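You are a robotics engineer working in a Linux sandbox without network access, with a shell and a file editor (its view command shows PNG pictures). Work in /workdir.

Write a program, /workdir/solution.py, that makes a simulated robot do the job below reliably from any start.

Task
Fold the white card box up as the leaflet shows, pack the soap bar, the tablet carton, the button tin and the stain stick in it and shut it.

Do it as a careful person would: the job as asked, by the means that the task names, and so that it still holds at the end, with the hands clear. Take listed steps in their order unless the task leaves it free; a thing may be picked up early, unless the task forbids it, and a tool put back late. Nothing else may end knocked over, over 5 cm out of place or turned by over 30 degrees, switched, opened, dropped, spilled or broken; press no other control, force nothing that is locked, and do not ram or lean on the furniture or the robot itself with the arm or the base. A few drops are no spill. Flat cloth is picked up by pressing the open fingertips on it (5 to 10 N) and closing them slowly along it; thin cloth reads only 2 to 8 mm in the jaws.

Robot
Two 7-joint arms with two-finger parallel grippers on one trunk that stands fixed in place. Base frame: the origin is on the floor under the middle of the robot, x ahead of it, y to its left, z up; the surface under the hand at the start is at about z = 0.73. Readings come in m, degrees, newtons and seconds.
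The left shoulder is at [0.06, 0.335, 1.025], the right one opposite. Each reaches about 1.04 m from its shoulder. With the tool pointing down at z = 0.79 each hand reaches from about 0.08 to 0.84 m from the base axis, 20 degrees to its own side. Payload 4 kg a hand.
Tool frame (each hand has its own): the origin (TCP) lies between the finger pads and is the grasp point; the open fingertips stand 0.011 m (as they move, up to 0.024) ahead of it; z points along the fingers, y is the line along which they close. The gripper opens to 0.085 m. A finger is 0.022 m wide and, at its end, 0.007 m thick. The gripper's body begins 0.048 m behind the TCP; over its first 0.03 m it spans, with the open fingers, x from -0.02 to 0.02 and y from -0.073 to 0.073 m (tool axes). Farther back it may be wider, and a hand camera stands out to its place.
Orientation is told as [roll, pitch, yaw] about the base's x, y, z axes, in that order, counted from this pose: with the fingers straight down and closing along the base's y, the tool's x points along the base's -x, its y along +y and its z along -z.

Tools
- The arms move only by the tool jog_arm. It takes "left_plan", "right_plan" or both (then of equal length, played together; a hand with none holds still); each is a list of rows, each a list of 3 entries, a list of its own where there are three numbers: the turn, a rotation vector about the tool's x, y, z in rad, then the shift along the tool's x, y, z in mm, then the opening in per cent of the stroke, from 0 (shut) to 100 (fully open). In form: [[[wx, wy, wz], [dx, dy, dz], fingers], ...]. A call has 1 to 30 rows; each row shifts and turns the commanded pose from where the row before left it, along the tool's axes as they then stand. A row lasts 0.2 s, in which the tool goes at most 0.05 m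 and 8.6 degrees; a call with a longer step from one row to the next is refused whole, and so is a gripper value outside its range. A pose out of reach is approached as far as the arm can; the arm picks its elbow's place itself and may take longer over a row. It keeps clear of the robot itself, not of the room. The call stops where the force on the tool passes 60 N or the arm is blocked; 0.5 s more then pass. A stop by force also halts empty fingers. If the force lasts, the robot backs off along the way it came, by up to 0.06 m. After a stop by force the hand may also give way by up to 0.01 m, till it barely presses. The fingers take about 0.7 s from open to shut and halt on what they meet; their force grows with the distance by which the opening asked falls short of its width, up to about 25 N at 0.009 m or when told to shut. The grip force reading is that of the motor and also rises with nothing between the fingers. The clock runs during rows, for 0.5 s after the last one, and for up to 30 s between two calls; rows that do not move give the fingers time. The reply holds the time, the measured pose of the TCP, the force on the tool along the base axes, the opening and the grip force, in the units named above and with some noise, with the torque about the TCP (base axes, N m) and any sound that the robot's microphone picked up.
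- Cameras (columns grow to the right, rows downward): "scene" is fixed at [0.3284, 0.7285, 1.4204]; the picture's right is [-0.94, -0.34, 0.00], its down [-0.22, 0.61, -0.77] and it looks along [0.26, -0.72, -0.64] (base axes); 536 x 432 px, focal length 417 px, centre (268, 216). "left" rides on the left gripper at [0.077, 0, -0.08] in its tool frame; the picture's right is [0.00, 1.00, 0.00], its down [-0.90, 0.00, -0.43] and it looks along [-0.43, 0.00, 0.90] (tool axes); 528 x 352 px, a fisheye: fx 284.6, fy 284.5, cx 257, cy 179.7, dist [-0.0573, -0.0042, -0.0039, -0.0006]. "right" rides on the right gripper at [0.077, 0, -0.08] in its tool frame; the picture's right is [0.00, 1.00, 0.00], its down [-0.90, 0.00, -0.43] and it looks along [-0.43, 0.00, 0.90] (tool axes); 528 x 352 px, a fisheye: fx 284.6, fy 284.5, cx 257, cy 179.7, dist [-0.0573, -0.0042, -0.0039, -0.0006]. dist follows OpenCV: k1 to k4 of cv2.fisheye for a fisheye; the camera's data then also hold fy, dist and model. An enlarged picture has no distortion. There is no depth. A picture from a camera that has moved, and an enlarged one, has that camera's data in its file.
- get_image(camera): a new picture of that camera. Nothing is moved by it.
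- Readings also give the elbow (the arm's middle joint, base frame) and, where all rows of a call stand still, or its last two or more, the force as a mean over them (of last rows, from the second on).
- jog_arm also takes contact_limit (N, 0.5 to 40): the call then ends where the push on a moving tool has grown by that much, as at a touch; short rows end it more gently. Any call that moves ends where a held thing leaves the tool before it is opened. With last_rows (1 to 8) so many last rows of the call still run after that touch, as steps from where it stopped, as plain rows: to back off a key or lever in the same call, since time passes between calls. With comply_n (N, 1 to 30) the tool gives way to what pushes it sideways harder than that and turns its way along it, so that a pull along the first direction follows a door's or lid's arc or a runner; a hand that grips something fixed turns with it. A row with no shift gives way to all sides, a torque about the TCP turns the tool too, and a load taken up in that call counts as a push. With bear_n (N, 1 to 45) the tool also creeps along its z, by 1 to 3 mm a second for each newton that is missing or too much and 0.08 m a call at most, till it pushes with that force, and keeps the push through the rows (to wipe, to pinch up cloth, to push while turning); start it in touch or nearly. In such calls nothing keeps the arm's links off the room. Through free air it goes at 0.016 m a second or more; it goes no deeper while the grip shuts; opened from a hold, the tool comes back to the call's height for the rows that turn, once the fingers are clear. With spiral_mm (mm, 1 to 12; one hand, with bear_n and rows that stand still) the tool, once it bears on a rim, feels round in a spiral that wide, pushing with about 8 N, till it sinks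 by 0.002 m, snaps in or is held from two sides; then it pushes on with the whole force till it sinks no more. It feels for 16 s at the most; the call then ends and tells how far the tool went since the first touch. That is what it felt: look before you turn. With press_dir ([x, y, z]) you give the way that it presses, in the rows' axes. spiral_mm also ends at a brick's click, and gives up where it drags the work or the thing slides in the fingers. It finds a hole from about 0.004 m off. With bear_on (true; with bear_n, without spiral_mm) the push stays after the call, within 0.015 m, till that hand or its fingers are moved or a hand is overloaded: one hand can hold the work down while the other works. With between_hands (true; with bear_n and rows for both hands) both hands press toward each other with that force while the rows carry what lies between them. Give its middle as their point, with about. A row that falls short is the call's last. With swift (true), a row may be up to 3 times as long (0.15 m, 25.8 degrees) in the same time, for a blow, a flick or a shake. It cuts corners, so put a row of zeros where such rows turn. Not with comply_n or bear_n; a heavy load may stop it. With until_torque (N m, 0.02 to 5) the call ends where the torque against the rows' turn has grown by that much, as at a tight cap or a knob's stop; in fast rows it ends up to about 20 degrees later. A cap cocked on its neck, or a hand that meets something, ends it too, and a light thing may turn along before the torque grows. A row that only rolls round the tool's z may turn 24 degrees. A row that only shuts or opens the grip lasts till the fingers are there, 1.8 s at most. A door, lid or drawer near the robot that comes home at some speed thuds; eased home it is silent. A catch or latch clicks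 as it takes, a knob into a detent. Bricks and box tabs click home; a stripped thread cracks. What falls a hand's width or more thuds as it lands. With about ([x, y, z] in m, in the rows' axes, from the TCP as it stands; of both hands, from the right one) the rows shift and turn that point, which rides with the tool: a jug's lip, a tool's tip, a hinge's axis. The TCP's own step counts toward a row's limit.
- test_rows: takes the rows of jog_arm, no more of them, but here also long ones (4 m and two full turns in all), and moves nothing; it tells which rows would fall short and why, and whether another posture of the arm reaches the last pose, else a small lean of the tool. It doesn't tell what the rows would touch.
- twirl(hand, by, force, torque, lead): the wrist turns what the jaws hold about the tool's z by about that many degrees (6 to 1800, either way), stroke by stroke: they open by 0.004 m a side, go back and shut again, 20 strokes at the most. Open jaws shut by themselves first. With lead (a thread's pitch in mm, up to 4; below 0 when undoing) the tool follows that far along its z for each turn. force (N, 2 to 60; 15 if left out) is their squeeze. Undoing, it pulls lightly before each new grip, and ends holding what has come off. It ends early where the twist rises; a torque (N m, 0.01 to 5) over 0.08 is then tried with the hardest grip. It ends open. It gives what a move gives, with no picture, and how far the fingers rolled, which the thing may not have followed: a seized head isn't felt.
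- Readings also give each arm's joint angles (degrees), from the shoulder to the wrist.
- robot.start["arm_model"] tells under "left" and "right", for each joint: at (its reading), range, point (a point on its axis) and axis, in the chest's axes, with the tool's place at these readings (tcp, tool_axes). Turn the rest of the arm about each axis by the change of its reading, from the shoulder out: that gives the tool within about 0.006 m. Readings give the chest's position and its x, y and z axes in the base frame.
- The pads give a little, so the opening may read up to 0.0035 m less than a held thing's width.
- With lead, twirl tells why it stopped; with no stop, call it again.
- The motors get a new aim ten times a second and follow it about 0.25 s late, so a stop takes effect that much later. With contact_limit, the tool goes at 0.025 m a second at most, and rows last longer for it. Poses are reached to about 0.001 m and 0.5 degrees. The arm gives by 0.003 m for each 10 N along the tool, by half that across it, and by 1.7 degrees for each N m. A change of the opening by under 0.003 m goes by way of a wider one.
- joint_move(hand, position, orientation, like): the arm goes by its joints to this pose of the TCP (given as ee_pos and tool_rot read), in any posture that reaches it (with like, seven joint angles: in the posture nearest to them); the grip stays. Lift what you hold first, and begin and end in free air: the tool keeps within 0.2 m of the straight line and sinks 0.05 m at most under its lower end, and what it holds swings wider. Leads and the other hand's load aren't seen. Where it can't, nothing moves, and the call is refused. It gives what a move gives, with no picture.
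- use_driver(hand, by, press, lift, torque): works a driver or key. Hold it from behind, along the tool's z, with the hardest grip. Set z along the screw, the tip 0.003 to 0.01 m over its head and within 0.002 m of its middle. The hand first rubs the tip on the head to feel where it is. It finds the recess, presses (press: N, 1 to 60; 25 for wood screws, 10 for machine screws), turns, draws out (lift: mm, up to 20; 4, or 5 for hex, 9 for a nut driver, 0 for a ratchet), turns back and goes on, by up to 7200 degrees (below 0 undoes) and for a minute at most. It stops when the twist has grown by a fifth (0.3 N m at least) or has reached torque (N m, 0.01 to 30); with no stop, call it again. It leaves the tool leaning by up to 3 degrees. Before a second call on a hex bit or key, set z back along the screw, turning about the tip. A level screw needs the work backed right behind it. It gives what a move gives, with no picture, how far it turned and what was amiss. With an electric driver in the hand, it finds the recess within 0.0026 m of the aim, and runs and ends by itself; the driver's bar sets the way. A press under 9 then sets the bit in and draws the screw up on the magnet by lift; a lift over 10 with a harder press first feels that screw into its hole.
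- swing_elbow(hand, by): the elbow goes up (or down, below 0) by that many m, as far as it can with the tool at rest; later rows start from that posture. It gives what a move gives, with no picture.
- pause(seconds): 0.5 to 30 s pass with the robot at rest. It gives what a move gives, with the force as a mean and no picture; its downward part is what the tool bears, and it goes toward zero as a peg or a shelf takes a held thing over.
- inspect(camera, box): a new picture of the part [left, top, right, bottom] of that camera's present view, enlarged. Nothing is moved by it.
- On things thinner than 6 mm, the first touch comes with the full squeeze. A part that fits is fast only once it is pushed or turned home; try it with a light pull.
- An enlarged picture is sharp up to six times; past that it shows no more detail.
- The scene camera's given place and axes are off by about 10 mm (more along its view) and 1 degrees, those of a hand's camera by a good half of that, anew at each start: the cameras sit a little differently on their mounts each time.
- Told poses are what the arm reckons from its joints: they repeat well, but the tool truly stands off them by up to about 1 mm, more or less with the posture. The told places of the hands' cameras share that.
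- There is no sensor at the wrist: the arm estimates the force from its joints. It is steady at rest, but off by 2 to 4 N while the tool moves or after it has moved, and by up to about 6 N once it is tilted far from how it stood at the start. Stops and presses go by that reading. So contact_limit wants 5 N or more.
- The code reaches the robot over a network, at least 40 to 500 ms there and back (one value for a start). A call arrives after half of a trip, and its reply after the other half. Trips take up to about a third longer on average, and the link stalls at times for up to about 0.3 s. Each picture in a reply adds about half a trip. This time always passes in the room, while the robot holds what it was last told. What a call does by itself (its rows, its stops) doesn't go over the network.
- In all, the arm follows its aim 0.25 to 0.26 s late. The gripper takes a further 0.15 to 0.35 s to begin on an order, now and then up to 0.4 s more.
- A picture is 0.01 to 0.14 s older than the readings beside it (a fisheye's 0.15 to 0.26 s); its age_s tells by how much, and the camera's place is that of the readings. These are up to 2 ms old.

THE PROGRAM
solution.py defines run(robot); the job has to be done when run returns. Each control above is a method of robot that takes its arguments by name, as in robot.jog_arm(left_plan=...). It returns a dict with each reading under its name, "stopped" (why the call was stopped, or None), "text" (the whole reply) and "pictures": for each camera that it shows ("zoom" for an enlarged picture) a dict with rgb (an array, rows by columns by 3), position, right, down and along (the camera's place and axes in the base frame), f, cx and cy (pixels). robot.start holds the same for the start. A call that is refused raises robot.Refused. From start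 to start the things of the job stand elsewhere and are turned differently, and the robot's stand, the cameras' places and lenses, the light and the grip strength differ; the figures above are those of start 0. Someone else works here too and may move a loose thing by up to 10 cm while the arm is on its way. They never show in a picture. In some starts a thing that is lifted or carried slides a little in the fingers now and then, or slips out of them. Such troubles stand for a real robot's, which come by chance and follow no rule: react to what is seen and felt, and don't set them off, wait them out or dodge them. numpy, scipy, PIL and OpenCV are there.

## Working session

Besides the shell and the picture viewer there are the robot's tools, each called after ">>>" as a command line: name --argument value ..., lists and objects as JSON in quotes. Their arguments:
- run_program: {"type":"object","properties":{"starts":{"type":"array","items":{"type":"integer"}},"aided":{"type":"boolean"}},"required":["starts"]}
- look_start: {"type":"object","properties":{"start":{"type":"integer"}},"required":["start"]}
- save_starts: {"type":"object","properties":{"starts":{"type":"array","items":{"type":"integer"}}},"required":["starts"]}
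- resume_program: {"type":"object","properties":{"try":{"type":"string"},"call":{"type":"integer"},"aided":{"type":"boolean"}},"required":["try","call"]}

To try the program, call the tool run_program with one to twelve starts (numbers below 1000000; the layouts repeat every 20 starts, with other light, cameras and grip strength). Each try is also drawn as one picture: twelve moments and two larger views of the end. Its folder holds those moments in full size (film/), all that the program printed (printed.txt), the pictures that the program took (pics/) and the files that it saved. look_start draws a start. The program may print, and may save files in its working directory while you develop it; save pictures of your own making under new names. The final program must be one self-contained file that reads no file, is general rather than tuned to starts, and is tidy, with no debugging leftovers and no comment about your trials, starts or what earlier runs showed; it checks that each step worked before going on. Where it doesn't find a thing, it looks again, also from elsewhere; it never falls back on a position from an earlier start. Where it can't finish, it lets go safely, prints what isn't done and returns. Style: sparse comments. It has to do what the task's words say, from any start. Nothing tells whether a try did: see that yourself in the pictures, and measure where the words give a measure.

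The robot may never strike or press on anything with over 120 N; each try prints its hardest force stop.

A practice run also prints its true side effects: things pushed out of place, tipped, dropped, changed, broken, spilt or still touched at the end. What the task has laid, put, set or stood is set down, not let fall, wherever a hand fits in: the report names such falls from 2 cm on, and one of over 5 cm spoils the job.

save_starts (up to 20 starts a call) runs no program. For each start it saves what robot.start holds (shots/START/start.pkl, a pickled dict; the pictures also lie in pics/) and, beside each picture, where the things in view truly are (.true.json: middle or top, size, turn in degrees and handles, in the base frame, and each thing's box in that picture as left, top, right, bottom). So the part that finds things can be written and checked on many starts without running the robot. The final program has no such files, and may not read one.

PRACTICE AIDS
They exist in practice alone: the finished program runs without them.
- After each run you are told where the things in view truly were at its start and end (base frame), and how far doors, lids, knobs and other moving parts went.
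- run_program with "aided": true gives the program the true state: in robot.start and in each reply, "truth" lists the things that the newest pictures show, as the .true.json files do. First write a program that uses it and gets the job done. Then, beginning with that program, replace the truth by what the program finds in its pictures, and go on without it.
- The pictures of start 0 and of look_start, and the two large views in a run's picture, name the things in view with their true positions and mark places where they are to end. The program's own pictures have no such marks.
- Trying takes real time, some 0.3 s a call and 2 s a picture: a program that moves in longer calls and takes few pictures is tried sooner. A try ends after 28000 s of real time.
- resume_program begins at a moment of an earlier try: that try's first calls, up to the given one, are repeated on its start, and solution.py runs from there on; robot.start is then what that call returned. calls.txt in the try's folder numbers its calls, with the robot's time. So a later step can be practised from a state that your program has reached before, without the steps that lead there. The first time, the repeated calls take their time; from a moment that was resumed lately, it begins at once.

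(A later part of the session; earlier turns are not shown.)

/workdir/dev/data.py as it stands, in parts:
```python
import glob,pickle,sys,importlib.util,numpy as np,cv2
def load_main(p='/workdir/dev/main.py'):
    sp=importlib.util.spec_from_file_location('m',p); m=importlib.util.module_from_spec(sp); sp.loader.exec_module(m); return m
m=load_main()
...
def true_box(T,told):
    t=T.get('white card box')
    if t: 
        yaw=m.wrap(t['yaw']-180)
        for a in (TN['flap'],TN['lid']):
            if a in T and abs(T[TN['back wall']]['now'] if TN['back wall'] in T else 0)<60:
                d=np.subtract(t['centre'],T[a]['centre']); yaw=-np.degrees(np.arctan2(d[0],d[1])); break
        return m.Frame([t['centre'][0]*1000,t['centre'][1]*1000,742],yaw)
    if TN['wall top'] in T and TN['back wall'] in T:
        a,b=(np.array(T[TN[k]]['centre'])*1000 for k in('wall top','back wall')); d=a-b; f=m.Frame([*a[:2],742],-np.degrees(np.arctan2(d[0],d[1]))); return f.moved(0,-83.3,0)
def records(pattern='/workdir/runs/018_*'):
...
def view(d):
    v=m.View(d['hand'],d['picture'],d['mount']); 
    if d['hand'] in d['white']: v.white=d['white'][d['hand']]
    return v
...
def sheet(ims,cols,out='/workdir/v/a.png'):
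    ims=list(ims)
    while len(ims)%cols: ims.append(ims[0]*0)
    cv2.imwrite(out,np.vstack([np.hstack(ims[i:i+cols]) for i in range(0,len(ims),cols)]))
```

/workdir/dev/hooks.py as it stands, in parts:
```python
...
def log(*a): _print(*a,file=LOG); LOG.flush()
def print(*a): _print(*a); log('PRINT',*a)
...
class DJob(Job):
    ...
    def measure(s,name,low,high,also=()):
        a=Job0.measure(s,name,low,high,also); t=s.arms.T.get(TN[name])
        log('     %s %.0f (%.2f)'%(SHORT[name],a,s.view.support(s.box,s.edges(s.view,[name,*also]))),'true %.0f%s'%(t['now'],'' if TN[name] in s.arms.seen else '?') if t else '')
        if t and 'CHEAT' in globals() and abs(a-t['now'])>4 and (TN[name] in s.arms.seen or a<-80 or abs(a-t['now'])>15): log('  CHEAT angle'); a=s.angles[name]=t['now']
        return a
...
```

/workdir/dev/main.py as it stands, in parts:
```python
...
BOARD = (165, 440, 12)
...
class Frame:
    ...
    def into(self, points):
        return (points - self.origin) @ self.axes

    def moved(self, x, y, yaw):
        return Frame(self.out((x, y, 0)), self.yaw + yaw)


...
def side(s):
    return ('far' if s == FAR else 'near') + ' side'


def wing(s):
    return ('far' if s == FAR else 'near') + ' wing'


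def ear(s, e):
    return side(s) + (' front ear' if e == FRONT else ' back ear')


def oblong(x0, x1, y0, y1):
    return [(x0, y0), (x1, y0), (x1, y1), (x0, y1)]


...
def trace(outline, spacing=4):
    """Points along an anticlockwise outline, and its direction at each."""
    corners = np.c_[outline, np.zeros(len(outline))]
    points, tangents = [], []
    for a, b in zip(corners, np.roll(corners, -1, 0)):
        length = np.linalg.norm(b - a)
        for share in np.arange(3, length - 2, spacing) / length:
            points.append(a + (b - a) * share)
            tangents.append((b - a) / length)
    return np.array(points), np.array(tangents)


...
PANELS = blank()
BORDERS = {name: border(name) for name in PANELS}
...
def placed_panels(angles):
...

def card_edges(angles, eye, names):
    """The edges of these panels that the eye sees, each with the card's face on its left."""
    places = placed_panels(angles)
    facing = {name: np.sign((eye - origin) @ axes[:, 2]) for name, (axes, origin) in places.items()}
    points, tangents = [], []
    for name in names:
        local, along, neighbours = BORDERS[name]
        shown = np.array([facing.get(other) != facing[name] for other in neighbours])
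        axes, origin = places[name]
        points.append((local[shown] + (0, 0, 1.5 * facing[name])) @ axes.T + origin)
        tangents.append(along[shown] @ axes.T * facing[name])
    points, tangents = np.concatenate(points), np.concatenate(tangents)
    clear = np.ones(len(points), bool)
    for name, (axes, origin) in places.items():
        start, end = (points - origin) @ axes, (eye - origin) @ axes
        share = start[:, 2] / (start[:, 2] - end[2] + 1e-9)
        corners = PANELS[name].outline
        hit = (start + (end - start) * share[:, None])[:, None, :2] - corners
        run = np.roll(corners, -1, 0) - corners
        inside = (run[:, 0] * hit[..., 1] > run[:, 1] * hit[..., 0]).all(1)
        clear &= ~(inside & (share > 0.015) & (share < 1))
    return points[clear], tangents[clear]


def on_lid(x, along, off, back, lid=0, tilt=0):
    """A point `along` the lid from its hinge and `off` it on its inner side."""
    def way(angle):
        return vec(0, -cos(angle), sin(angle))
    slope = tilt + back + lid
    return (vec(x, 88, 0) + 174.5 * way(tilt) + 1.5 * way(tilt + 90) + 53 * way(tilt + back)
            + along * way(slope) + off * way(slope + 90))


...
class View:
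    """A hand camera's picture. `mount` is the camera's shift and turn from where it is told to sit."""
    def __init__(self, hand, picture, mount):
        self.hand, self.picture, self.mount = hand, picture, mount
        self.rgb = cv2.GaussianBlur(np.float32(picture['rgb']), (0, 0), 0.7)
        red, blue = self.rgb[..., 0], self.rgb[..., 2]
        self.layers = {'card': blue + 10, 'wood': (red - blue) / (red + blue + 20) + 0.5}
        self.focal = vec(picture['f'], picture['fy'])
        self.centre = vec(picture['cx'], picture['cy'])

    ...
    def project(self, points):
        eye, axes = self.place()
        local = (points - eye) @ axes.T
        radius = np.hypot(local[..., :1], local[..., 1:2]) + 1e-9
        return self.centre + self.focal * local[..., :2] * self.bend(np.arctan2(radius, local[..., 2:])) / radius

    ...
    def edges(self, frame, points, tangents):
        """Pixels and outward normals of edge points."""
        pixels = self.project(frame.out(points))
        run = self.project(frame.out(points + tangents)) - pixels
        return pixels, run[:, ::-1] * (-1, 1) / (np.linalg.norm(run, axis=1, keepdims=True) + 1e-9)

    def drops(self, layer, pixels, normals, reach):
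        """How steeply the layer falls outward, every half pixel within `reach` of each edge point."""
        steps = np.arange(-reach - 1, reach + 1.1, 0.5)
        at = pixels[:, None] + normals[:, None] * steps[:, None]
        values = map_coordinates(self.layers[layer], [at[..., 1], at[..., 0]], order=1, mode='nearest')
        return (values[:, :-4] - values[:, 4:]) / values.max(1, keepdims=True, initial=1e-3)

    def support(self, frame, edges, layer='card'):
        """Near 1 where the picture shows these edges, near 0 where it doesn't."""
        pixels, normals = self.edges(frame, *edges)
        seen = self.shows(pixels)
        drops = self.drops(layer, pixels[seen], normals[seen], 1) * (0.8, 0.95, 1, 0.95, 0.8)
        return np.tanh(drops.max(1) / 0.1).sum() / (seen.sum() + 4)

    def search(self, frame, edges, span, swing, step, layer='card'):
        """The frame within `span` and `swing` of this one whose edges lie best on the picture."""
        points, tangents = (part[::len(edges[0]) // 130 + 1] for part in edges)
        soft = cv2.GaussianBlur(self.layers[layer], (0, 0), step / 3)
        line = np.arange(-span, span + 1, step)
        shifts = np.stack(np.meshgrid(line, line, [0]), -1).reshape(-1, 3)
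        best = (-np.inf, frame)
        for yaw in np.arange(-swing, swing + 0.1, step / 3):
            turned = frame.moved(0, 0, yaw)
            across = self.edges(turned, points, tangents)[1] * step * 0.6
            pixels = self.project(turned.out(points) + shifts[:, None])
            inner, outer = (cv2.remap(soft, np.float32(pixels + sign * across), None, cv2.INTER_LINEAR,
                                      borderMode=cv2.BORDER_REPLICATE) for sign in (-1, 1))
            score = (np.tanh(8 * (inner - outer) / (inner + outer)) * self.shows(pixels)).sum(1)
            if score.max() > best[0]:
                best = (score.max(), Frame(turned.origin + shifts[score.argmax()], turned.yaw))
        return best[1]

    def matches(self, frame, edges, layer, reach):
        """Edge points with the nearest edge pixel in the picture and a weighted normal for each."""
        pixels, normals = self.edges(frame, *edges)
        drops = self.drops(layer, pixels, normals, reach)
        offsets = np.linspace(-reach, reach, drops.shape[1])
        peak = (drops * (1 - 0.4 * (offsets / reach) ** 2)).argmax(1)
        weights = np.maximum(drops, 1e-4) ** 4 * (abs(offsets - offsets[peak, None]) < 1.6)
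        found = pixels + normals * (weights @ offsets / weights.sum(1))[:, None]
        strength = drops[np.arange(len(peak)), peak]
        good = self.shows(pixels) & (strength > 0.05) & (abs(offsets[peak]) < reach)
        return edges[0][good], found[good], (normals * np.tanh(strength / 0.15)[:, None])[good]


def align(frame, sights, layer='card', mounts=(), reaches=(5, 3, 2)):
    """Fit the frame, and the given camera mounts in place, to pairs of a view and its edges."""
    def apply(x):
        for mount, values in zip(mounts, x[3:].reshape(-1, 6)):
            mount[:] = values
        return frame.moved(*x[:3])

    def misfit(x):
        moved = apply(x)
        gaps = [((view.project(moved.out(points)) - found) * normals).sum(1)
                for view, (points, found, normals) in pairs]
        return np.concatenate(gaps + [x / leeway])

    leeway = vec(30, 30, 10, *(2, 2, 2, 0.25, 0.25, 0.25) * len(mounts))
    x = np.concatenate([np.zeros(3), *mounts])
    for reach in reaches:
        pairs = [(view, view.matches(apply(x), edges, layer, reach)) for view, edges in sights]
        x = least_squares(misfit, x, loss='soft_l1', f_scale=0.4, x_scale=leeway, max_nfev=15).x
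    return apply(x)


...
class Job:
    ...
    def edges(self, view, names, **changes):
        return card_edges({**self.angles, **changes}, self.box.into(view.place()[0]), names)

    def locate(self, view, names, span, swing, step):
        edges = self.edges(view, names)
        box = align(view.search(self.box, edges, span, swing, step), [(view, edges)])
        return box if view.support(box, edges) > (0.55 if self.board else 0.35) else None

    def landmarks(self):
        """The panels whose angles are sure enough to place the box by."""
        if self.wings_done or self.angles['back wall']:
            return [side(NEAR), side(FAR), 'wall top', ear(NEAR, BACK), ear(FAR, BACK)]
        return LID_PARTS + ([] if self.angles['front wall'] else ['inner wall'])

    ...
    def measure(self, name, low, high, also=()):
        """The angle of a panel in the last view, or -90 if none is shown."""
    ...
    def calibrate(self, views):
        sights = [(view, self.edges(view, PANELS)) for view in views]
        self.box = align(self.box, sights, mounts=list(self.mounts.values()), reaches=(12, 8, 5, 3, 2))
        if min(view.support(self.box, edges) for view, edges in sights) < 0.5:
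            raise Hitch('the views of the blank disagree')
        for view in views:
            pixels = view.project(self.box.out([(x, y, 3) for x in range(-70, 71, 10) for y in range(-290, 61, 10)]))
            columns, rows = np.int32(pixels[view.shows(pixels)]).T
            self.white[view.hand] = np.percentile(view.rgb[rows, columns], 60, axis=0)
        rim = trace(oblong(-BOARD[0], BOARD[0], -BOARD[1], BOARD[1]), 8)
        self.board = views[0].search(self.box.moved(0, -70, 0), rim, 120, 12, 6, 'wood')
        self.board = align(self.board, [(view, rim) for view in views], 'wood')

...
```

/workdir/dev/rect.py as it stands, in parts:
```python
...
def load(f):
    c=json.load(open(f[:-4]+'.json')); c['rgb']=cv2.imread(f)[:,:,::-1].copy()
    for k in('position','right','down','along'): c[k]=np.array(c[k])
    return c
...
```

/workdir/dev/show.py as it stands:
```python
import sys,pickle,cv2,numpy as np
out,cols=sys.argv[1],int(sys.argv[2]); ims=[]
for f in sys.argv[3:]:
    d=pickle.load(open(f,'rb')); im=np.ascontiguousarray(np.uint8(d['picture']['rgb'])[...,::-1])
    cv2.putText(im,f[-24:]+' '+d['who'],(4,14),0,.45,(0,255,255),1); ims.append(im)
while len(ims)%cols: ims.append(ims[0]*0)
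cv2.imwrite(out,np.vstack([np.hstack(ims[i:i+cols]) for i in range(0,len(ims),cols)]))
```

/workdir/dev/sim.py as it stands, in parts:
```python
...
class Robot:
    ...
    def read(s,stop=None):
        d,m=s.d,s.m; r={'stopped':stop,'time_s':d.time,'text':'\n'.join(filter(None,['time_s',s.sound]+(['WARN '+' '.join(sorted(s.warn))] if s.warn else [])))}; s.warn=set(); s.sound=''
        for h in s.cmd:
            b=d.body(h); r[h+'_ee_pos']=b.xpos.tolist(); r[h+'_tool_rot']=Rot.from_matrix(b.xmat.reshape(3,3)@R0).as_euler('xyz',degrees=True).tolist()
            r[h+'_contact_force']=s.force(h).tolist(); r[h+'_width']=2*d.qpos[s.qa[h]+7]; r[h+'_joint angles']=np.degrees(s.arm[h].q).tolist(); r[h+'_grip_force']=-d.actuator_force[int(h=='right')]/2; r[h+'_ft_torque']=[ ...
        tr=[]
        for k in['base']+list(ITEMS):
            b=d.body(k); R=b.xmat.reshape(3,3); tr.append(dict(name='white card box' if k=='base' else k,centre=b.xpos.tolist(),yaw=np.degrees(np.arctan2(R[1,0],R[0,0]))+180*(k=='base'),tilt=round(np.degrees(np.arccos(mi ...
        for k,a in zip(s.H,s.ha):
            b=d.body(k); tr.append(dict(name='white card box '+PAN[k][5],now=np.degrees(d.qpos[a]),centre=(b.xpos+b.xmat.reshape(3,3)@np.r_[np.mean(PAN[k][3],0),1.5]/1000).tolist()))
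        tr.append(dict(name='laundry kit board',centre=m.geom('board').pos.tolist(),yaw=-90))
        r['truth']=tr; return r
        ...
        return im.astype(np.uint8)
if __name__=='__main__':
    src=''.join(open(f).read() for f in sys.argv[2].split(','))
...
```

View /workdir/v/a.png

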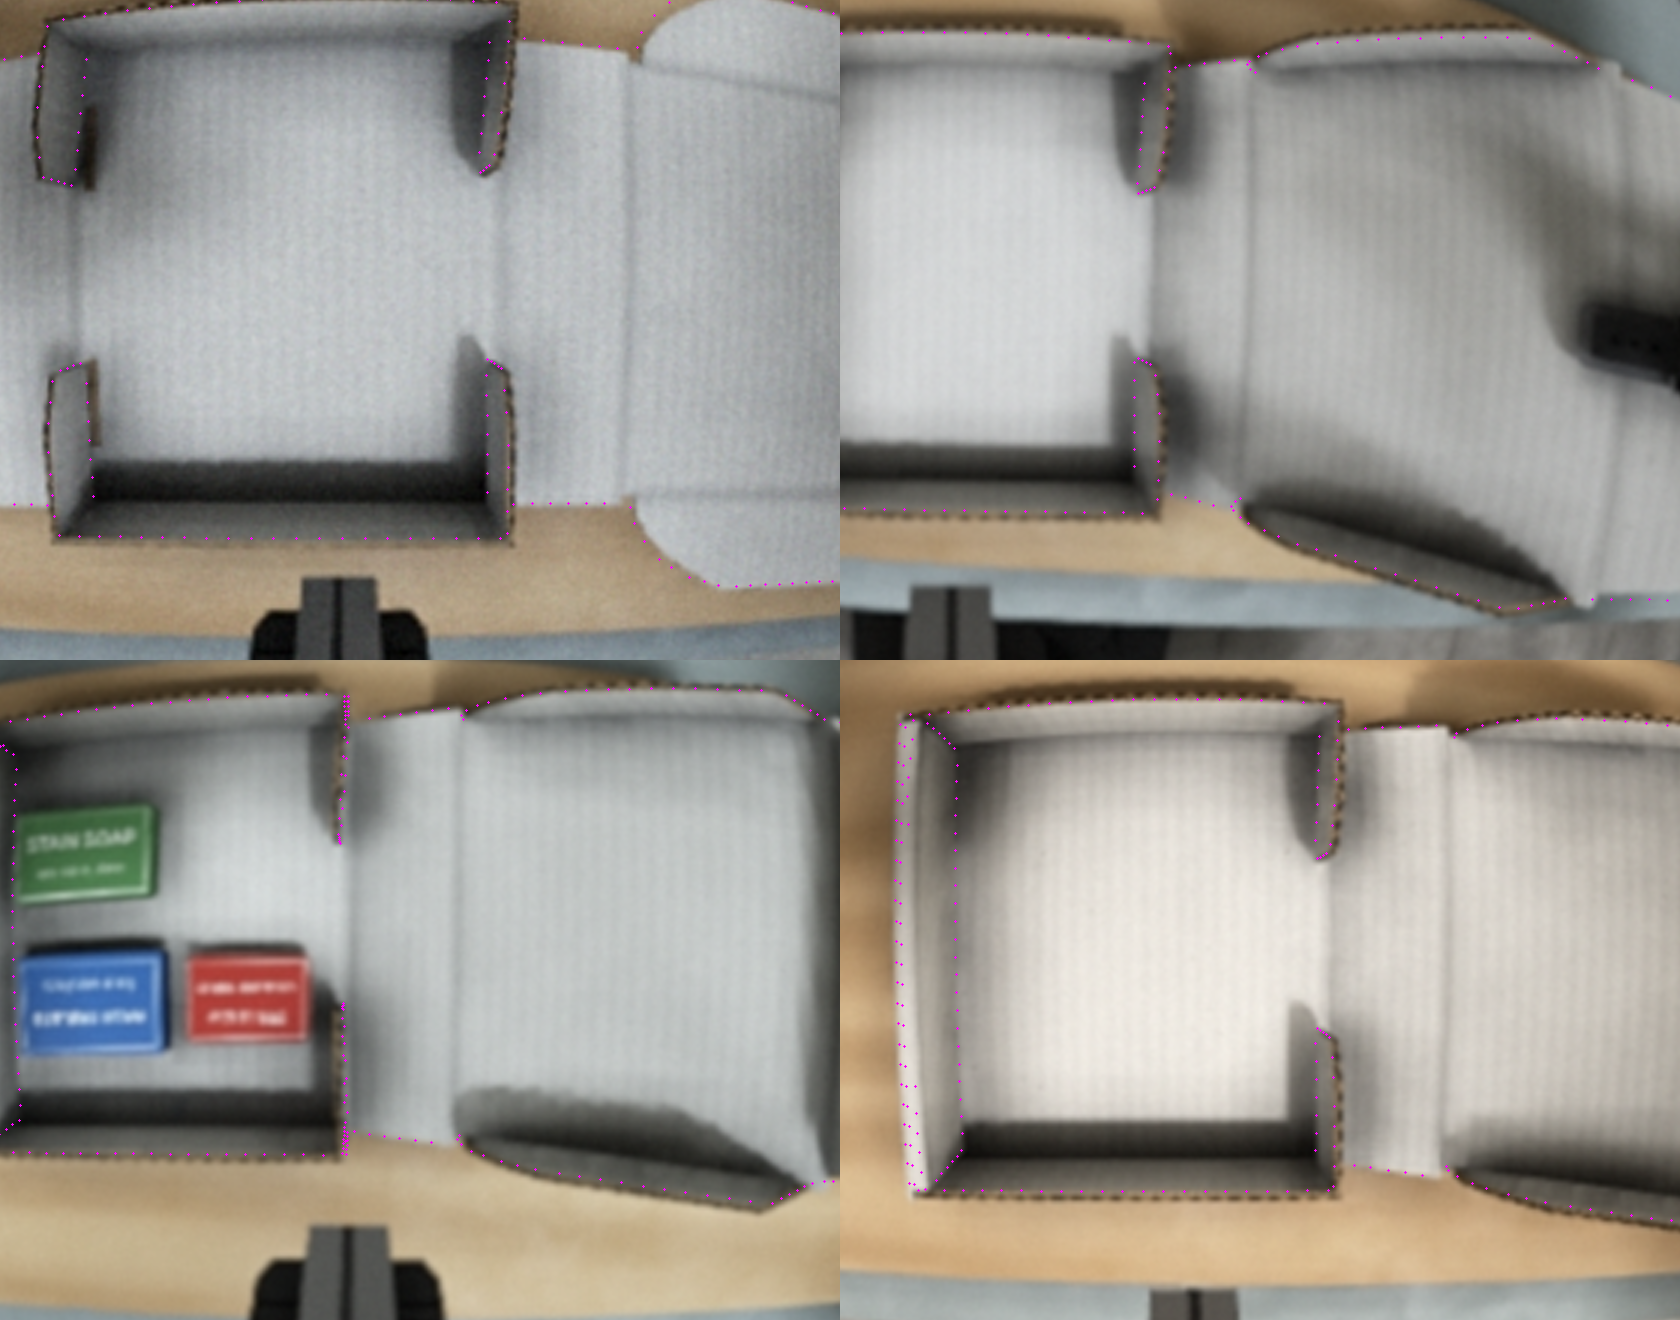

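```bash
cd /workdir; python3 - <<'E'
import sys; sys.path.insert(0,'dev')
from data import *
R=records(); D={d['id']:d for d in R}; ims=[]
for i in ('106:110','113:161','110:339','109:161','118:263','106:222'):
    d=D[i]; v=view(d); r,g,b=np.moveaxis(v.rgb/v.white*180,-1,0)
    L=np.log((b+15)/(r+15))
    ims.append(cv2.cvtColor(np.uint8(np.clip(170+L*350,0,255)),cv2.COLOR_GRAY2BGR)[:260])
sheet([cv2.resize(i,None,fx=1.5,fy=1.5) for i in ims],2)
E
```

```text
(no output)
```

View /workdir/v/a.png

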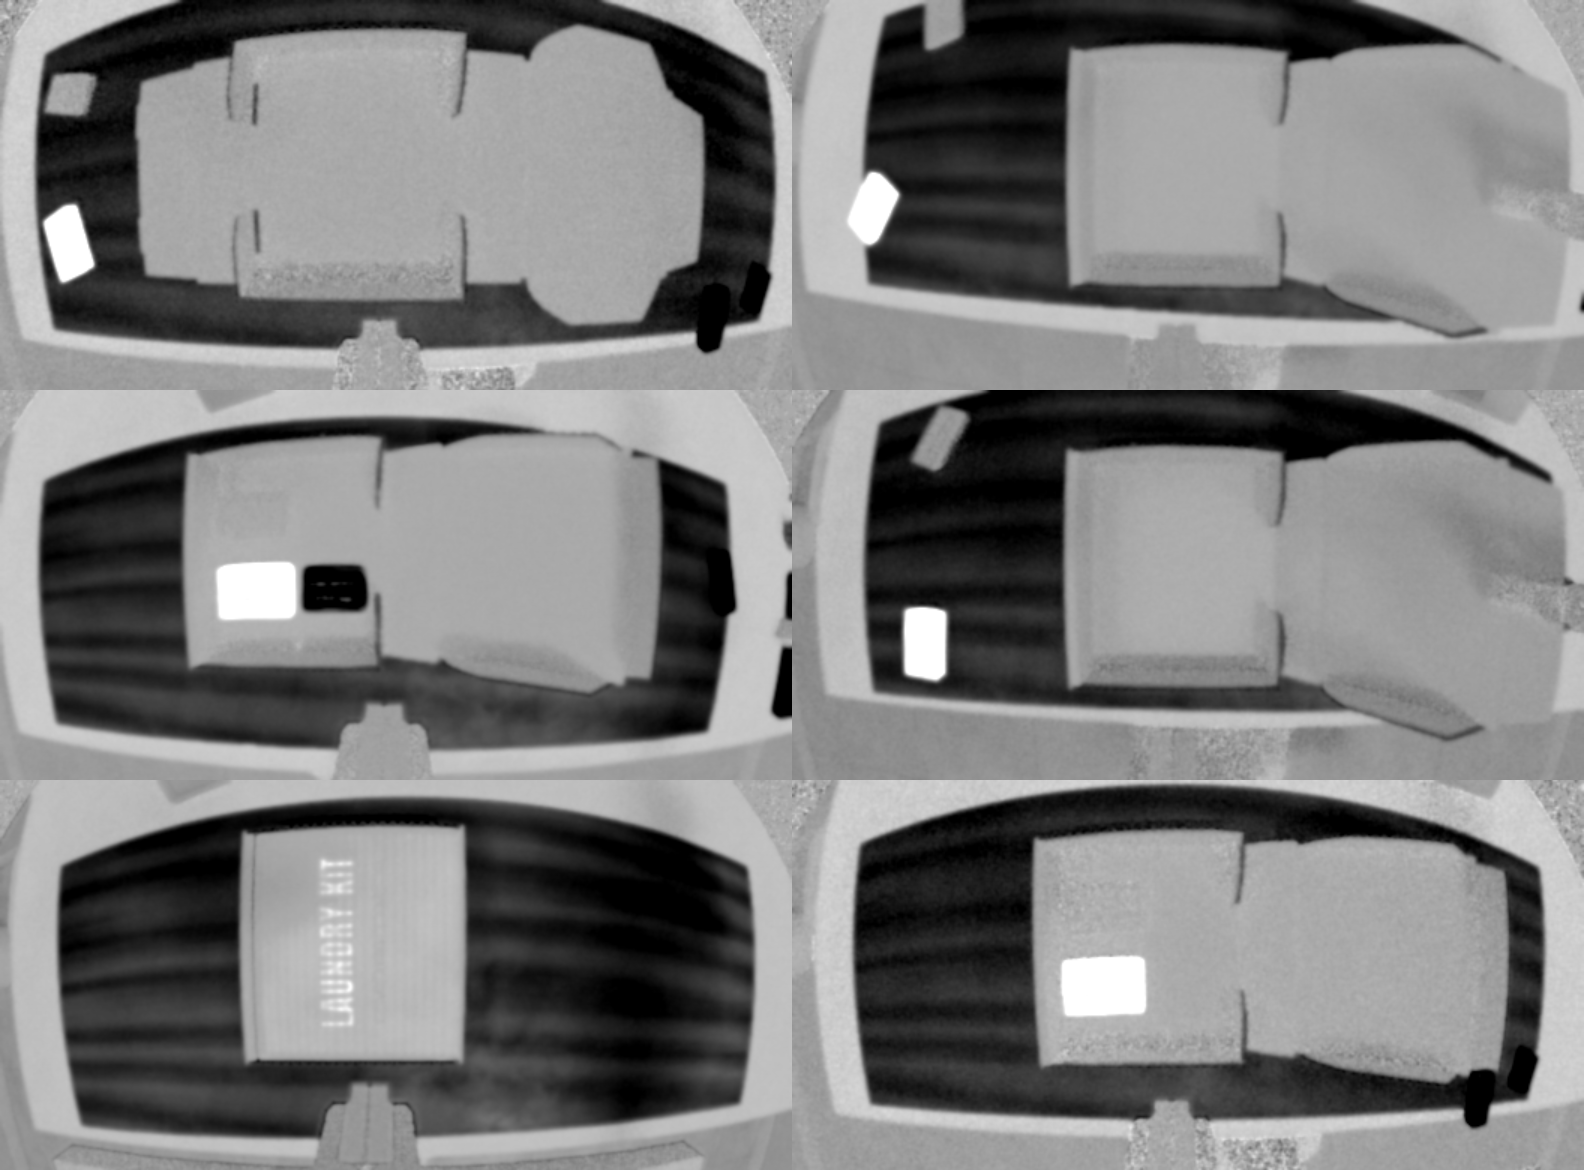

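```bash
cd /workdir; cp dev/main.py dev/main_018.py; python3 - <<'E'
import re
s=open('dev/main.py').read()
def rep(a,b,n=1):
    global s
    assert s.count(a)==n,(a,s.count(a)); s=s.replace(a,b)
a=s.index("def card_edges"); b=s.index("def on_lid")
s=s[:a]+'''def card_edges(angles, eye, names):
    """The edges of these panels that show against the wood or as a brown cut, with the card on their left."""
    places = placed_panels(angles)
    facing = {name: np.sign((eye - origin) @ axes[:, 2]) for name, (axes, origin) in places.items()}
    points, tangents, cuts = [], [], []
    for name in names:
        local, along, neighbours = BORDERS[name]
        shown = np.array([facing.get(other) != facing[name] for other in neighbours])
        axes, origin = places[name]
        points.append((local[shown] + (0, 0, 1.5 * facing[name])) @ axes.T + origin)
        tangents.append(along[shown] @ axes.T * facing[name])
        sight = eye - points[-1]
        slant = (np.cross(along[shown], (0, 0, 1)) @ axes.T * sight).sum(1) / np.linalg.norm(sight, axis=1)
        cuts.append((slant > 0.5) & np.equal(neighbours[shown], None))
    points, tangents, cuts = map(np.concatenate, (points, tangents, cuts))
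    clear = np.ones(len(points), bool)
    for name, (axes, origin) in places.items():
        start, end = (points - origin) @ axes, (eye - origin) @ axes
        share = start[:, 2] / (start[:, 2] - end[2] + 1e-9)
        corners = PANELS[name].outline
        hit = (start + (end - start) * share[:, None])[:, None, :2] - corners
        run = np.roll(corners, -1, 0) - corners
        inside = (run[:, 0] * hit[..., 1] > run[:, 1] * hit[..., 0] + 1).all(1)
        clear &= ~(inside & (share < 1) & (~cuts | (share > 0.015)))
    return points[clear], tangents[clear]


'''+s[b:]
rep("""        red, blue = self.rgb[..., 0], self.rgb[..., 2]
        self.layers = {'card': blue + 10, 'wood': (red - blue) / (red + blue + 20) + 0.5}
""","""        # Blue against red: high on the card, low on wood and cut edges, and the same in shadow.
        self.tint = np.log((self.rgb[..., 2] + 15) / (self.rgb[..., 0] + 15))
""")
rep('''    def drops(self, layer, pixels, normals, reach):
        """How steeply the layer falls''','''    def drops(self, pixels, normals, reach):
        """How steeply the tint falls''')
rep("map_coordinates(self.layers[layer],","map_coordinates(self.tint,")
rep("return (values[:, :-4] - values[:, 4:]) / values.max(1, keepdims=True, initial=1e-3)","return values[:, :-4] - values[:, 4:]")
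rep("def support(self, frame, edges, layer='card'):","def support(self, frame, edges):")
rep("self.drops(layer, pixels[seen], normals[seen], 1)","self.drops(pixels[seen], normals[seen], 1)")
rep("span, swing, step, layer='card'):","span, swing, step):")
rep("cv2.GaussianBlur(self.layers[layer],","cv2.GaussianBlur(self.tint,")
rep("np.tanh(8 * (inner - outer) / (inner + outer))","np.tanh((inner - outer) / 0.2)")
rep("def matches(self, frame, edges, layer, reach):","def matches(self, frame, edges, reach):")
rep("self.drops(layer, pixels, normals, reach)","self.drops(pixels, normals, reach)")
rep("def align(frame, sights, layer='card', mounts=()","def align(frame, sights, mounts=()")
rep("view.matches(apply(x), edges, layer, reach)","view.matches(apply(x), edges, reach)")
rep("""        rim = trace(oblong(-BOARD[0], BOARD[0], -BOARD[1], BOARD[1]), 8)
        self.board = views[0].search(self.box.moved(0, -70, 0), rim, 120, 12, 6, 'wood')
        self.board = align(self.board, [(view, rim) for view in views], 'wood')""",
"""        rim = trace(oblong(-BOARD[0], BOARD[0], -BOARD[1], BOARD[1])[::-1], 8)
        self.board = views[0].search(self.box.moved(0, -70, 0), rim, 120, 12, 6)
        self.board = align(self.board, [(view, rim) for view in views])""")
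rep('"""Points along an anticlockwise outline, and its direction at each."""','"""Points along an outline, and its direction at each."""')
open('dev/main.py','w').write(s)
E
cat > dev/t_cal.py <<'E'
import sys; sys.path.insert(0,'dev')
from data import *
import time,itertools
class Rob: pass
def job():
    j=m.Job.__new__(m.Job); j.board=None; j.angles=dict.fromkeys(m.PANELS,0); j.mounts={h:np.zeros(6) for h in m.HAND}; j.white={}; j.wings_done=set(); return j
def calib(rs,verbose=True):
    j=job(); sv=[d for d in rs if d['who']=='survey']; V=[m.View(d['hand'],d['picture'],j.mounts[d['hand']]) for d in sv]
    j.box=m.Frame((500,90,742),0); t0=time.time(); b=j.locate(V[0],m.PANELS,160,30,8); tb=sv[-1]['tbox']
    s0=V[0].support(b,j.edges(V[0],m.PANELS)) if b else 0
    j.box=b or m.Frame(*sv[1]['box']); j.box.origin[2]=sv[-1]['box'][0][2]; e0=j.box.origin-tb.origin
    j.box=j.locate(V[-1],m.PANELS,132,30,6) or j.box; j.calibrate(V[1:])
    bd=sv[-1]['T']['laundry kit board']
    if verbose: print(rs[0]['id'],bool(b),'%.2f'%s0,e0[:2].round(0),'err',np.r_[j.box.origin-tb.origin,j.box.yaw-tb.yaw].round(1),'sup',np.round([v.support(j.box,j.edges(v,m.PANELS)) for v in V[1:]],2),'board',(j.board.origin[:2]-np.array(bd['centre'][:2])*1000).round(1),'%.1f'%(j.board.yaw),[(j.mounts[h]-[d for d in sv if d['hand']==h][0]['mount']).round(1).tolist() for h in m.HAND][0],'%.1fs'%(time.time()-t0))
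    return j
def runs(R): return [list(g) for k,g in itertools.groupby(R,key=lambda d:d['id'].split(':')[0])]
if __name__=='__main__':
    C={}
    for rs in runs(records(*sys.argv[1:])):
        j=calib(rs); C[rs[0]['f'].rsplit('/',1)[0]]=dict(mounts=j.mounts,board=(j.board.origin,j.board.yaw),white=j.white)
    try: old=pickle.load(open('dev/cal.pkl','rb'))
    except Exception: old={}
    pickle.dump({**old,**C},open('dev/cal.pkl','wb'))
E
python3 dev/t_cal.py
```

```text
100:003 True 0.80 [-7. -5.] err [-0.6 -1.4  0.1 -0.2] sup [0.89 0.87 0.85 0.78 0.88 0.89] board [-0.3 -1.7] -0.5 [0.4, -0.2, 1.0, -0.0, 0.0, 0.1] 1.7s
101:003 True 0.67 [-7. -5.] err [ 1.8  0.1  0.5 -0.6] sup [0.86 0.83 0.84 0.86 0.83 0.85] board [0.5 1.8] -0.2 [0.3, -0.3, 1.1, -0.0, -0.0, 0.1] 1.6s
102:004 True 0.79 [-1. -4.] err [ 0.6 -1.3  0.1 -0.1] sup [0.87 0.86 0.85 0.85 0.9  0.88] board [-0.  -2.2] 0.2 [0.3, 0.0, 1.1, -0.0, 0.0, 0.1] 1.5s
105:003 True 0.53 [ -5. -11.] err [-0.8 -0.3  0.1  0.2] sup [0.82 0.72 0.89 0.84 0.88 0.86] board [-0.3 -1.8] 0.3 [0.0, -0.1, 0.9, -0.0, -0.0, 0.1] 1.6s
106:004 True 0.75 [-7. -3.] err [-0.5 -0.  -0.2  0. ] sup [0.87 0.86 0.85 0.84 0.86 0.88] board [-0.8  0.2] -0.3 [0.3, 0.0, 1.2, -0.0, 0.0, 0.0] 1.6s
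109:003 True 0.87 [ 8. -3.] err [-0.3 -0.8 -0.3 -0.1] sup [0.88 0.84 0.87 0.91 0.85 0.88] board [-0.9 -1.4] 0.2 [-0.0, -0.8, 1.2, 0.1, -0.0, 0.0] 1.6s
110:003 True 0.84 [-6.  1.] err [-0.2 -0.6 -0.1 -0.2] sup [0.84 0.83 0.84 0.89 0.83 0.84] board [-0.3 -2. ] -0.2 [0.2, -0.2, 1.4, -0.0, 0.0, 0.0] 1.5s
113:003 True 0.86 [-5.  2.] err [-0.4  0.2  0.2  0.4] sup [0.85 0.83 0.83 0.87 0.83 0.85] board [0.5 0.6] 0.5 [0.3, 0.2, 1.5, -0.1, 0.0, 0.0] 1.5s
115:003 True 0.85 [9. 9.] err [-0.4 -0.4  0.4  0. ] sup [0.89 0.85 0.86 0.88 0.85 0.88] board [ 0.  -1.1] -0.4 [0.2, -0.6, 1.2, 0.0, 0.0, 0.0] 1.5s
116:003 True 0.79 [-4. -7.] err [-0.   0.5  0.1  0.1] sup [0.89 0.87 0.88 0.88 0.87 0.89] board [-0.4  1.6] 0.4 [0.2, 0.4, 1.0, -0.1, -0.0, 0.1] 1.7s
118:003 True 0.93 [-8. -4.] err [-0.3  0.1  0.  -0.5] sup [0.88 0.85 0.82 0.82 0.87 0.88] board [-0.3 -1.6] 0.2 [-0.0, -0.3, 0.9, 0.0, -0.0, 0.0] 1.6s
119:004 True 0.84 [ 2. -5.] err [-1.3  0.2  0.   0.2] sup [0.85 0.83 0.82 0.89 0.86 0.85] board [-1.1  0.4] 0.2 [0.0, 0.2, 1.3, -0.1, 0.0, -0.0] 1.7s
```

```bash
cd /workdir; cat > dev/t_look.py <<'E'
import sys; sys.path.insert(0,'dev')
from t_cal import *
import collections
C=pickle.load(open('dev/cal.pkl','rb'))
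def setup(d):
    c=C[d['f'].rsplit('/',1)[0]]; j=job(); j.mounts=c['mounts']; j.white=c['white']; j.board=m.Frame(*c['board']); j.box=m.Frame(*d['box']); j.angles=dict(d['angles'])
    j.view=m.View(d['hand'],d['picture'],j.mounts[d['hand']]); return j
def scan(j,name,lo,hi,also=()):
    A=np.arange(lo,hi+1,1.); return A,np.array([j.view.support(j.box,j.edges(j.view,[name,*also],**{name:a})) for a in A])
if __name__=='__main__':
    R=[d for d in records(*sys.argv[1:]) if d['who']=='look']; P=collections.defaultdict(list); M=collections.defaultdict(list)
    for d in R:
        j=setup(d); tb=d['tbox']
        if tb is None: continue
        j.box.origin[2]=d['box'][0][2]
        if 'wall top' in d['marks']: j.wings_done={1}
        b=j.locate(j.view,j.landmarks(),21,6,3) or j.locate(j.view,j.landmarks(),132,30,6); st=d['step'].split(' the ')[0]+' '+(d['step'].split(' the ')[1][:6] if 'pack' not in d['step'] else '')
        if b is None: print('LOST',d['id'],st); continue
        j.box=b; e=[*tb.into(b.origin)[:2],b.yaw-tb.yaw,j.view.support(b,j.edges(j.view,j.landmarks()))]; P[st+('L' if j.wings_done else '')].append(e)
        if np.hypot(*e[:2])>3: print('OFF',d['id'],st,np.round(e,1))
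        def meas(n,lo,hi,also=()):
            t=d['true'][n]; A,S=scan(j,n,lo,hi,also); a=j.measure(n,lo,hi,also); near=abs(A-t)<6
            M[n].append((d['id'],t,a,S[near].max() if near.any() else 0,S[abs(A-t)>15].max(initial=0),A[abs(A-t)>15][S[abs(A-t)>15].argmax()] if (abs(A-t)>15).any() else 0))
        if 'side up' in d['step']: meas(m.side(1 if 'far' in d['step'] else -1),0,125)
        if 'ears' in d['step']:
            for s in (-1,1): meas(m.side(s),70,110)
            for s,e in m.EARS: meas(m.ear(s,e),-60,130)
        if 'lid' in d['step'] and d['angles']['back wall']:
            if d['true']['flap']>20: meas('back wall',15,75,['lid',m.wing(1),m.wing(-1)]); meas('flap',0,110)
            else:
                for s in (1,-1): meas(m.wing(s),0,125)
        if 'shut' in d['step'] and d['true']['lid']>50: meas('lid',20,96)
    for k,v in P.items(): v=np.array(v); print(k,len(v),'mean',v.mean(0).round(2),'sd',v.std(0).round(2),'minsup %.2f'%v[:,3].min())
    for k,v in M.items():
        for grp in (lambda t:t>55 or k=='back wall',lambda t:t<=55 and k!='back wall'):
            w=[x for x in v if grp(x[1])]
            if w: e=np.array([x[2]-x[1] for x in w]); print(k,len(w),'true %.0f'%np.mean([x[1] for x in w]),'err %.1f..%.1f med %.1f'%(e.min(),e.max(),np.median(e)),'true score min %.2f'%min(x[3] for x in w),'false max %.2f@%d'%max((x[4],x[5]) for x in w),[(x[0],int(x[1]),int(x[2])) for x in w if abs(x[2]-x[1])>7][:4])
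E
time python3 dev/t_look.py
```

```text
OFF 101:183 folding lid, i [ 1.1  3.1 -0.4  0.8]
OFF 101:189 folding lid, i [ 1.9  3.1 -0.4  0.8]
OFF 101:195 folding lid, i [ 2.1  3.  -0.5  0.8]
OFF 101:351 shutting box [ 0.8  2.9 -0.2  0.8]
OFF 113:257 packing  [0.8 2.9 0.4 0.9]
OFF 116:156 folding lid, i [ 0.9  4.  -0.9  0.9]
OFF 116:162 folding lid, i [0.3 4.6 0.8 0.9]
OFF 116:189 packing  [1.  3.  0.1 0.9]
OFF 116:345 packing  [1.  3.3 0.1 0.9]
folding near s 43 mean [-0.23  0.29 -0.02  0.89] sd [0.64 0.77 0.23 0.02] minsup 0.81
folding far si 23 mean [-0.43  0.4  -0.16  0.82] sd [0.68 0.7  0.23 0.03] minsup 0.75
folding ears i 11 mean [-0.33  0.34  0.    0.86] sd [0.68 0.62 0.29 0.07] minsup 0.76
locking front  11 mean [-0.28 -0.88 -0.04  0.84] sd [0.5  0.94 0.37 0.08] minsup 0.67
folding lid, i 11 mean [-0.25 -0.86 -0.07  0.84] sd [0.62 0.74 0.36 0.08] minsup 0.68
folding lid, iL 41 mean [ 0.69  2.25 -0.09  0.87] sd [0.59 0.7  0.41 0.02] minsup 0.83
packing L 135 mean [ 0.66  1.59 -0.04  0.87] sd [0.53 0.66 0.25 0.03] minsup 0.76
shutting boxL 3 mean [ 0.05  2.3  -0.11  0.81] sd [0.56 0.47 0.21 0.01] minsup 0.80
near side 22 true 90 err -0.7..1.2 med 0.1 true score min 0.74 false max 0.43@6 []
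near side 32 true 0 err -90.1..26.0 med -90.1 true score min -0.13 false max 0.44@23 [('100:024', 0, 10), ('100:028', 0, -90), ('100:039', 0, 15), ('100:043', 0, -90)]
far side 22 true 90 err -1.8..-0.2 med -0.9 true score min 0.87 false max 0.19@106 []
far side 12 true 0 err -90.1..-90.0 med -90.1 true score min 0.00 false max 0.11@104 [('101:064', 0, -90), ('101:075', 0, -90), ('102:049', 0, -90), ('105:052', 0, -90)]
far side back ear 11 true 94 err -0.2..2.2 med 1.3 true score min 0.59 false max 0.31@-60 []
far side front ear 11 true 87 err 2.1..3.8 med 2.9 true score min 0.45 false max 0.44@19 []
near side back ear 11 true 93 err 0.5..2.8 med 1.6 true score min 0.54 false max 0.31@130 []
near side front ear 11 true 89 err 1.3..3.4 med 3.0 true score min 0.44 false max 0.39@17 []
far wing 26 true 94 err -182.8..3.8 med 0.9 true score min 0.00 false max 0.15@115 [('102:165', 92, -90), ('105:161', 92, -90)]
near wing 12 true 92 err -4.4..0.2 med -1.1 true score min 0.55 false max 0.23@125 []
near wing 14 true 0 err -92.9..1.0 med -90.1 true score min 0.04 false max 0.18@110 [('101:183', 0, -90), ('101:189', 2, -90), ('102:157', 0, -90), ('105:159', 0, -90)]
back wall 15 true 32 err -2.1..0.9 med 0.0 true score min 0.83 false max 0.65@16 []
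flap 15 true 63 err -153.8..-0.1 med -2.2 true score min 0.00 false max 0.66@46 [('106:186', 63, -90), ('113:183', 63, -90)]
lid 3 true 92 err -8.8..-6.9 med -8.5 true score min 0.42 false max 0.46@75 [('113:278', 92, 84), ('118:263', 92, 84)]
real	1m9.940s
user	1m9.903s
sys	0m0.211s
```

```bash
cd /workdir; cat > /tmp/res.py <<'E'
import sys; sys.path.insert(0,'dev')
from t_cal import *
import collections
RS=collections.defaultdict(list)
for rs in runs(records()):
    j=calib(rs,False)
    for d in [d for d in rs if d['who']=='survey'][1:]:
        v=m.View(d['hand'],d['picture'],j.mounts[d['hand']])
        for n in m.PANELS:
            e=j.edges(v,[n])
            if not len(e[0]): continue
            px,nr=v.edges(j.box,*e); pts,found,w=v.matches(j.box,e,4)
            for p,f,ww in zip(pts,found,w):
                i=np.argmin(abs(e[0]-p).sum(1)); t=e[1][i]; out=np.cross(t,(0,0,1))
                if np.linalg.norm(ww)<.6: continue
                sc=(v.project(j.box.out(p+out))-px[i])@nr[i]
                RS[(n,tuple(np.round(out[:2],1)+0))].append((*p[:2],(f-px[i])@nr[i]/sc))
for k,v in RS.items():
    v=np.array(v); o=np.array(k[1]); a=v[:,:2]@(-o[1],o[0]); q=np.quantile(a,[0,.25,.5,.75,1])
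    if len(v)>60 and 'far' not in k[0] or 'far side'==k[0]: print(k[0],[float(x) for x in k[1]],len(v),'at',v[:,:2].mean(0).round(0),'res %.1f'%np.median(v[:,2]),[round(float(np.median(v[(a>=q[i])&(a<=q[i+1]),2])),1) for i in range(4)])
E
python3 /tmp/res.py; python3 dev/show.py v/a.png 2 runs/018_start102/v165.pkl runs/018_start105/v161.pkl runs/018_start106/v186.pkl runs/018_start113/v183.pkl
```

```text
inner wall [1.0, 0.1] 389 at [ 93. 170.] res 0.5 [0.4, 0.5, 0.6, 0.5]
inner wall [0.0, 1.0] 1108 at [ -2. 198.] res 0.3 [2.7, 0.2, 0.1, 2.1]
inner wall [-1.0, 0.1] 490 at [-93. 171.] res 0.5 [0.5, 0.5, 0.5, 0.4]
back wall [1.0, 0.0] 418 at [  97. -113.] res -0.9 [-0.7, -0.9, -0.9, -1.0]
back wall [-1.0, 0.0] 234 at [ -97. -108.] res -0.7 [-0.8, -0.8, -0.8, -0.7]
flap [0.0, -1.0] 1427 at [   1. -348.] res 1.2 [1.2, 1.2, 1.2, 1.2]
flap [1.0, -0.2] 520 at [  85. -325.] res -1.7 [-2.0, -1.8, -1.6, -1.4]
flap [-1.0, -0.2] 523 at [ -85. -325.] res -1.9 [-1.6, -1.8, -1.9, -2.1]
near wing [-0.4, -0.9] 534 at [-116. -290.] res -1.6 [-1.7, -1.6, -1.6, -1.6]
near side front ear [0.0, 1.0] 425 at [-119.  144.] res 0.1 [0.1, 0.0, 0.1, 0.1]
far side [1.0, 0.0] 1517 at [150. -11.] res 0.2 [0.0, 0.1, 0.2, 0.2]
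near side [-1.0, 0.0] 1928 at [-150.    0.] res 0.2 [0.2, 0.2, 0.2, 0.1]
near side front ear [-0.9, 0.4] 229 at [-144.  134.] res -0.6 [-0.7, -0.6, -0.5, -0.5]
near side front ear [-1.0, 0.0] 405 at [-149.  104.] res -0.6 [-0.7, -0.6, -0.6, -0.7]
near side back ear [-1.0, 0.0] 487 at [-149. -103.] res -0.8 [-0.9, -0.9, -0.8, -0.8]
near side back ear [-0.9, -0.4] 264 at [-144. -133.] res -0.9 [-0.8, -0.8, -0.9, -0.9]
near wing [-0.3, 0.9] 112 at [-100. -146.] res -1.5 [-1.6, -1.5, -1.4, -1.7]
near wing [-0.6, 0.8] 102 at [-114. -153.] res -3.0 [-2.7, -2.8, -3.2, -3.4]
near wing [-0.8, 0.5] 184 at [-126. -167.] res -3.6 [-3.6, -3.5, -3.5, -3.4]
near wing [-1.0, 0.3] 261 at [-134. -186.] res -1.2 [-2.5, -1.8, -1.0, -0.3]
near wing [-1.0, 0.0] 1191 at [-137. -239.] res 0.5 [0.5, 0.5, 0.5, 0.5]
near side back ear [0.0, -1.0] 199 at [-120. -144.] res 0.4 [0.3, 0.5, 0.5, 0.5]
```

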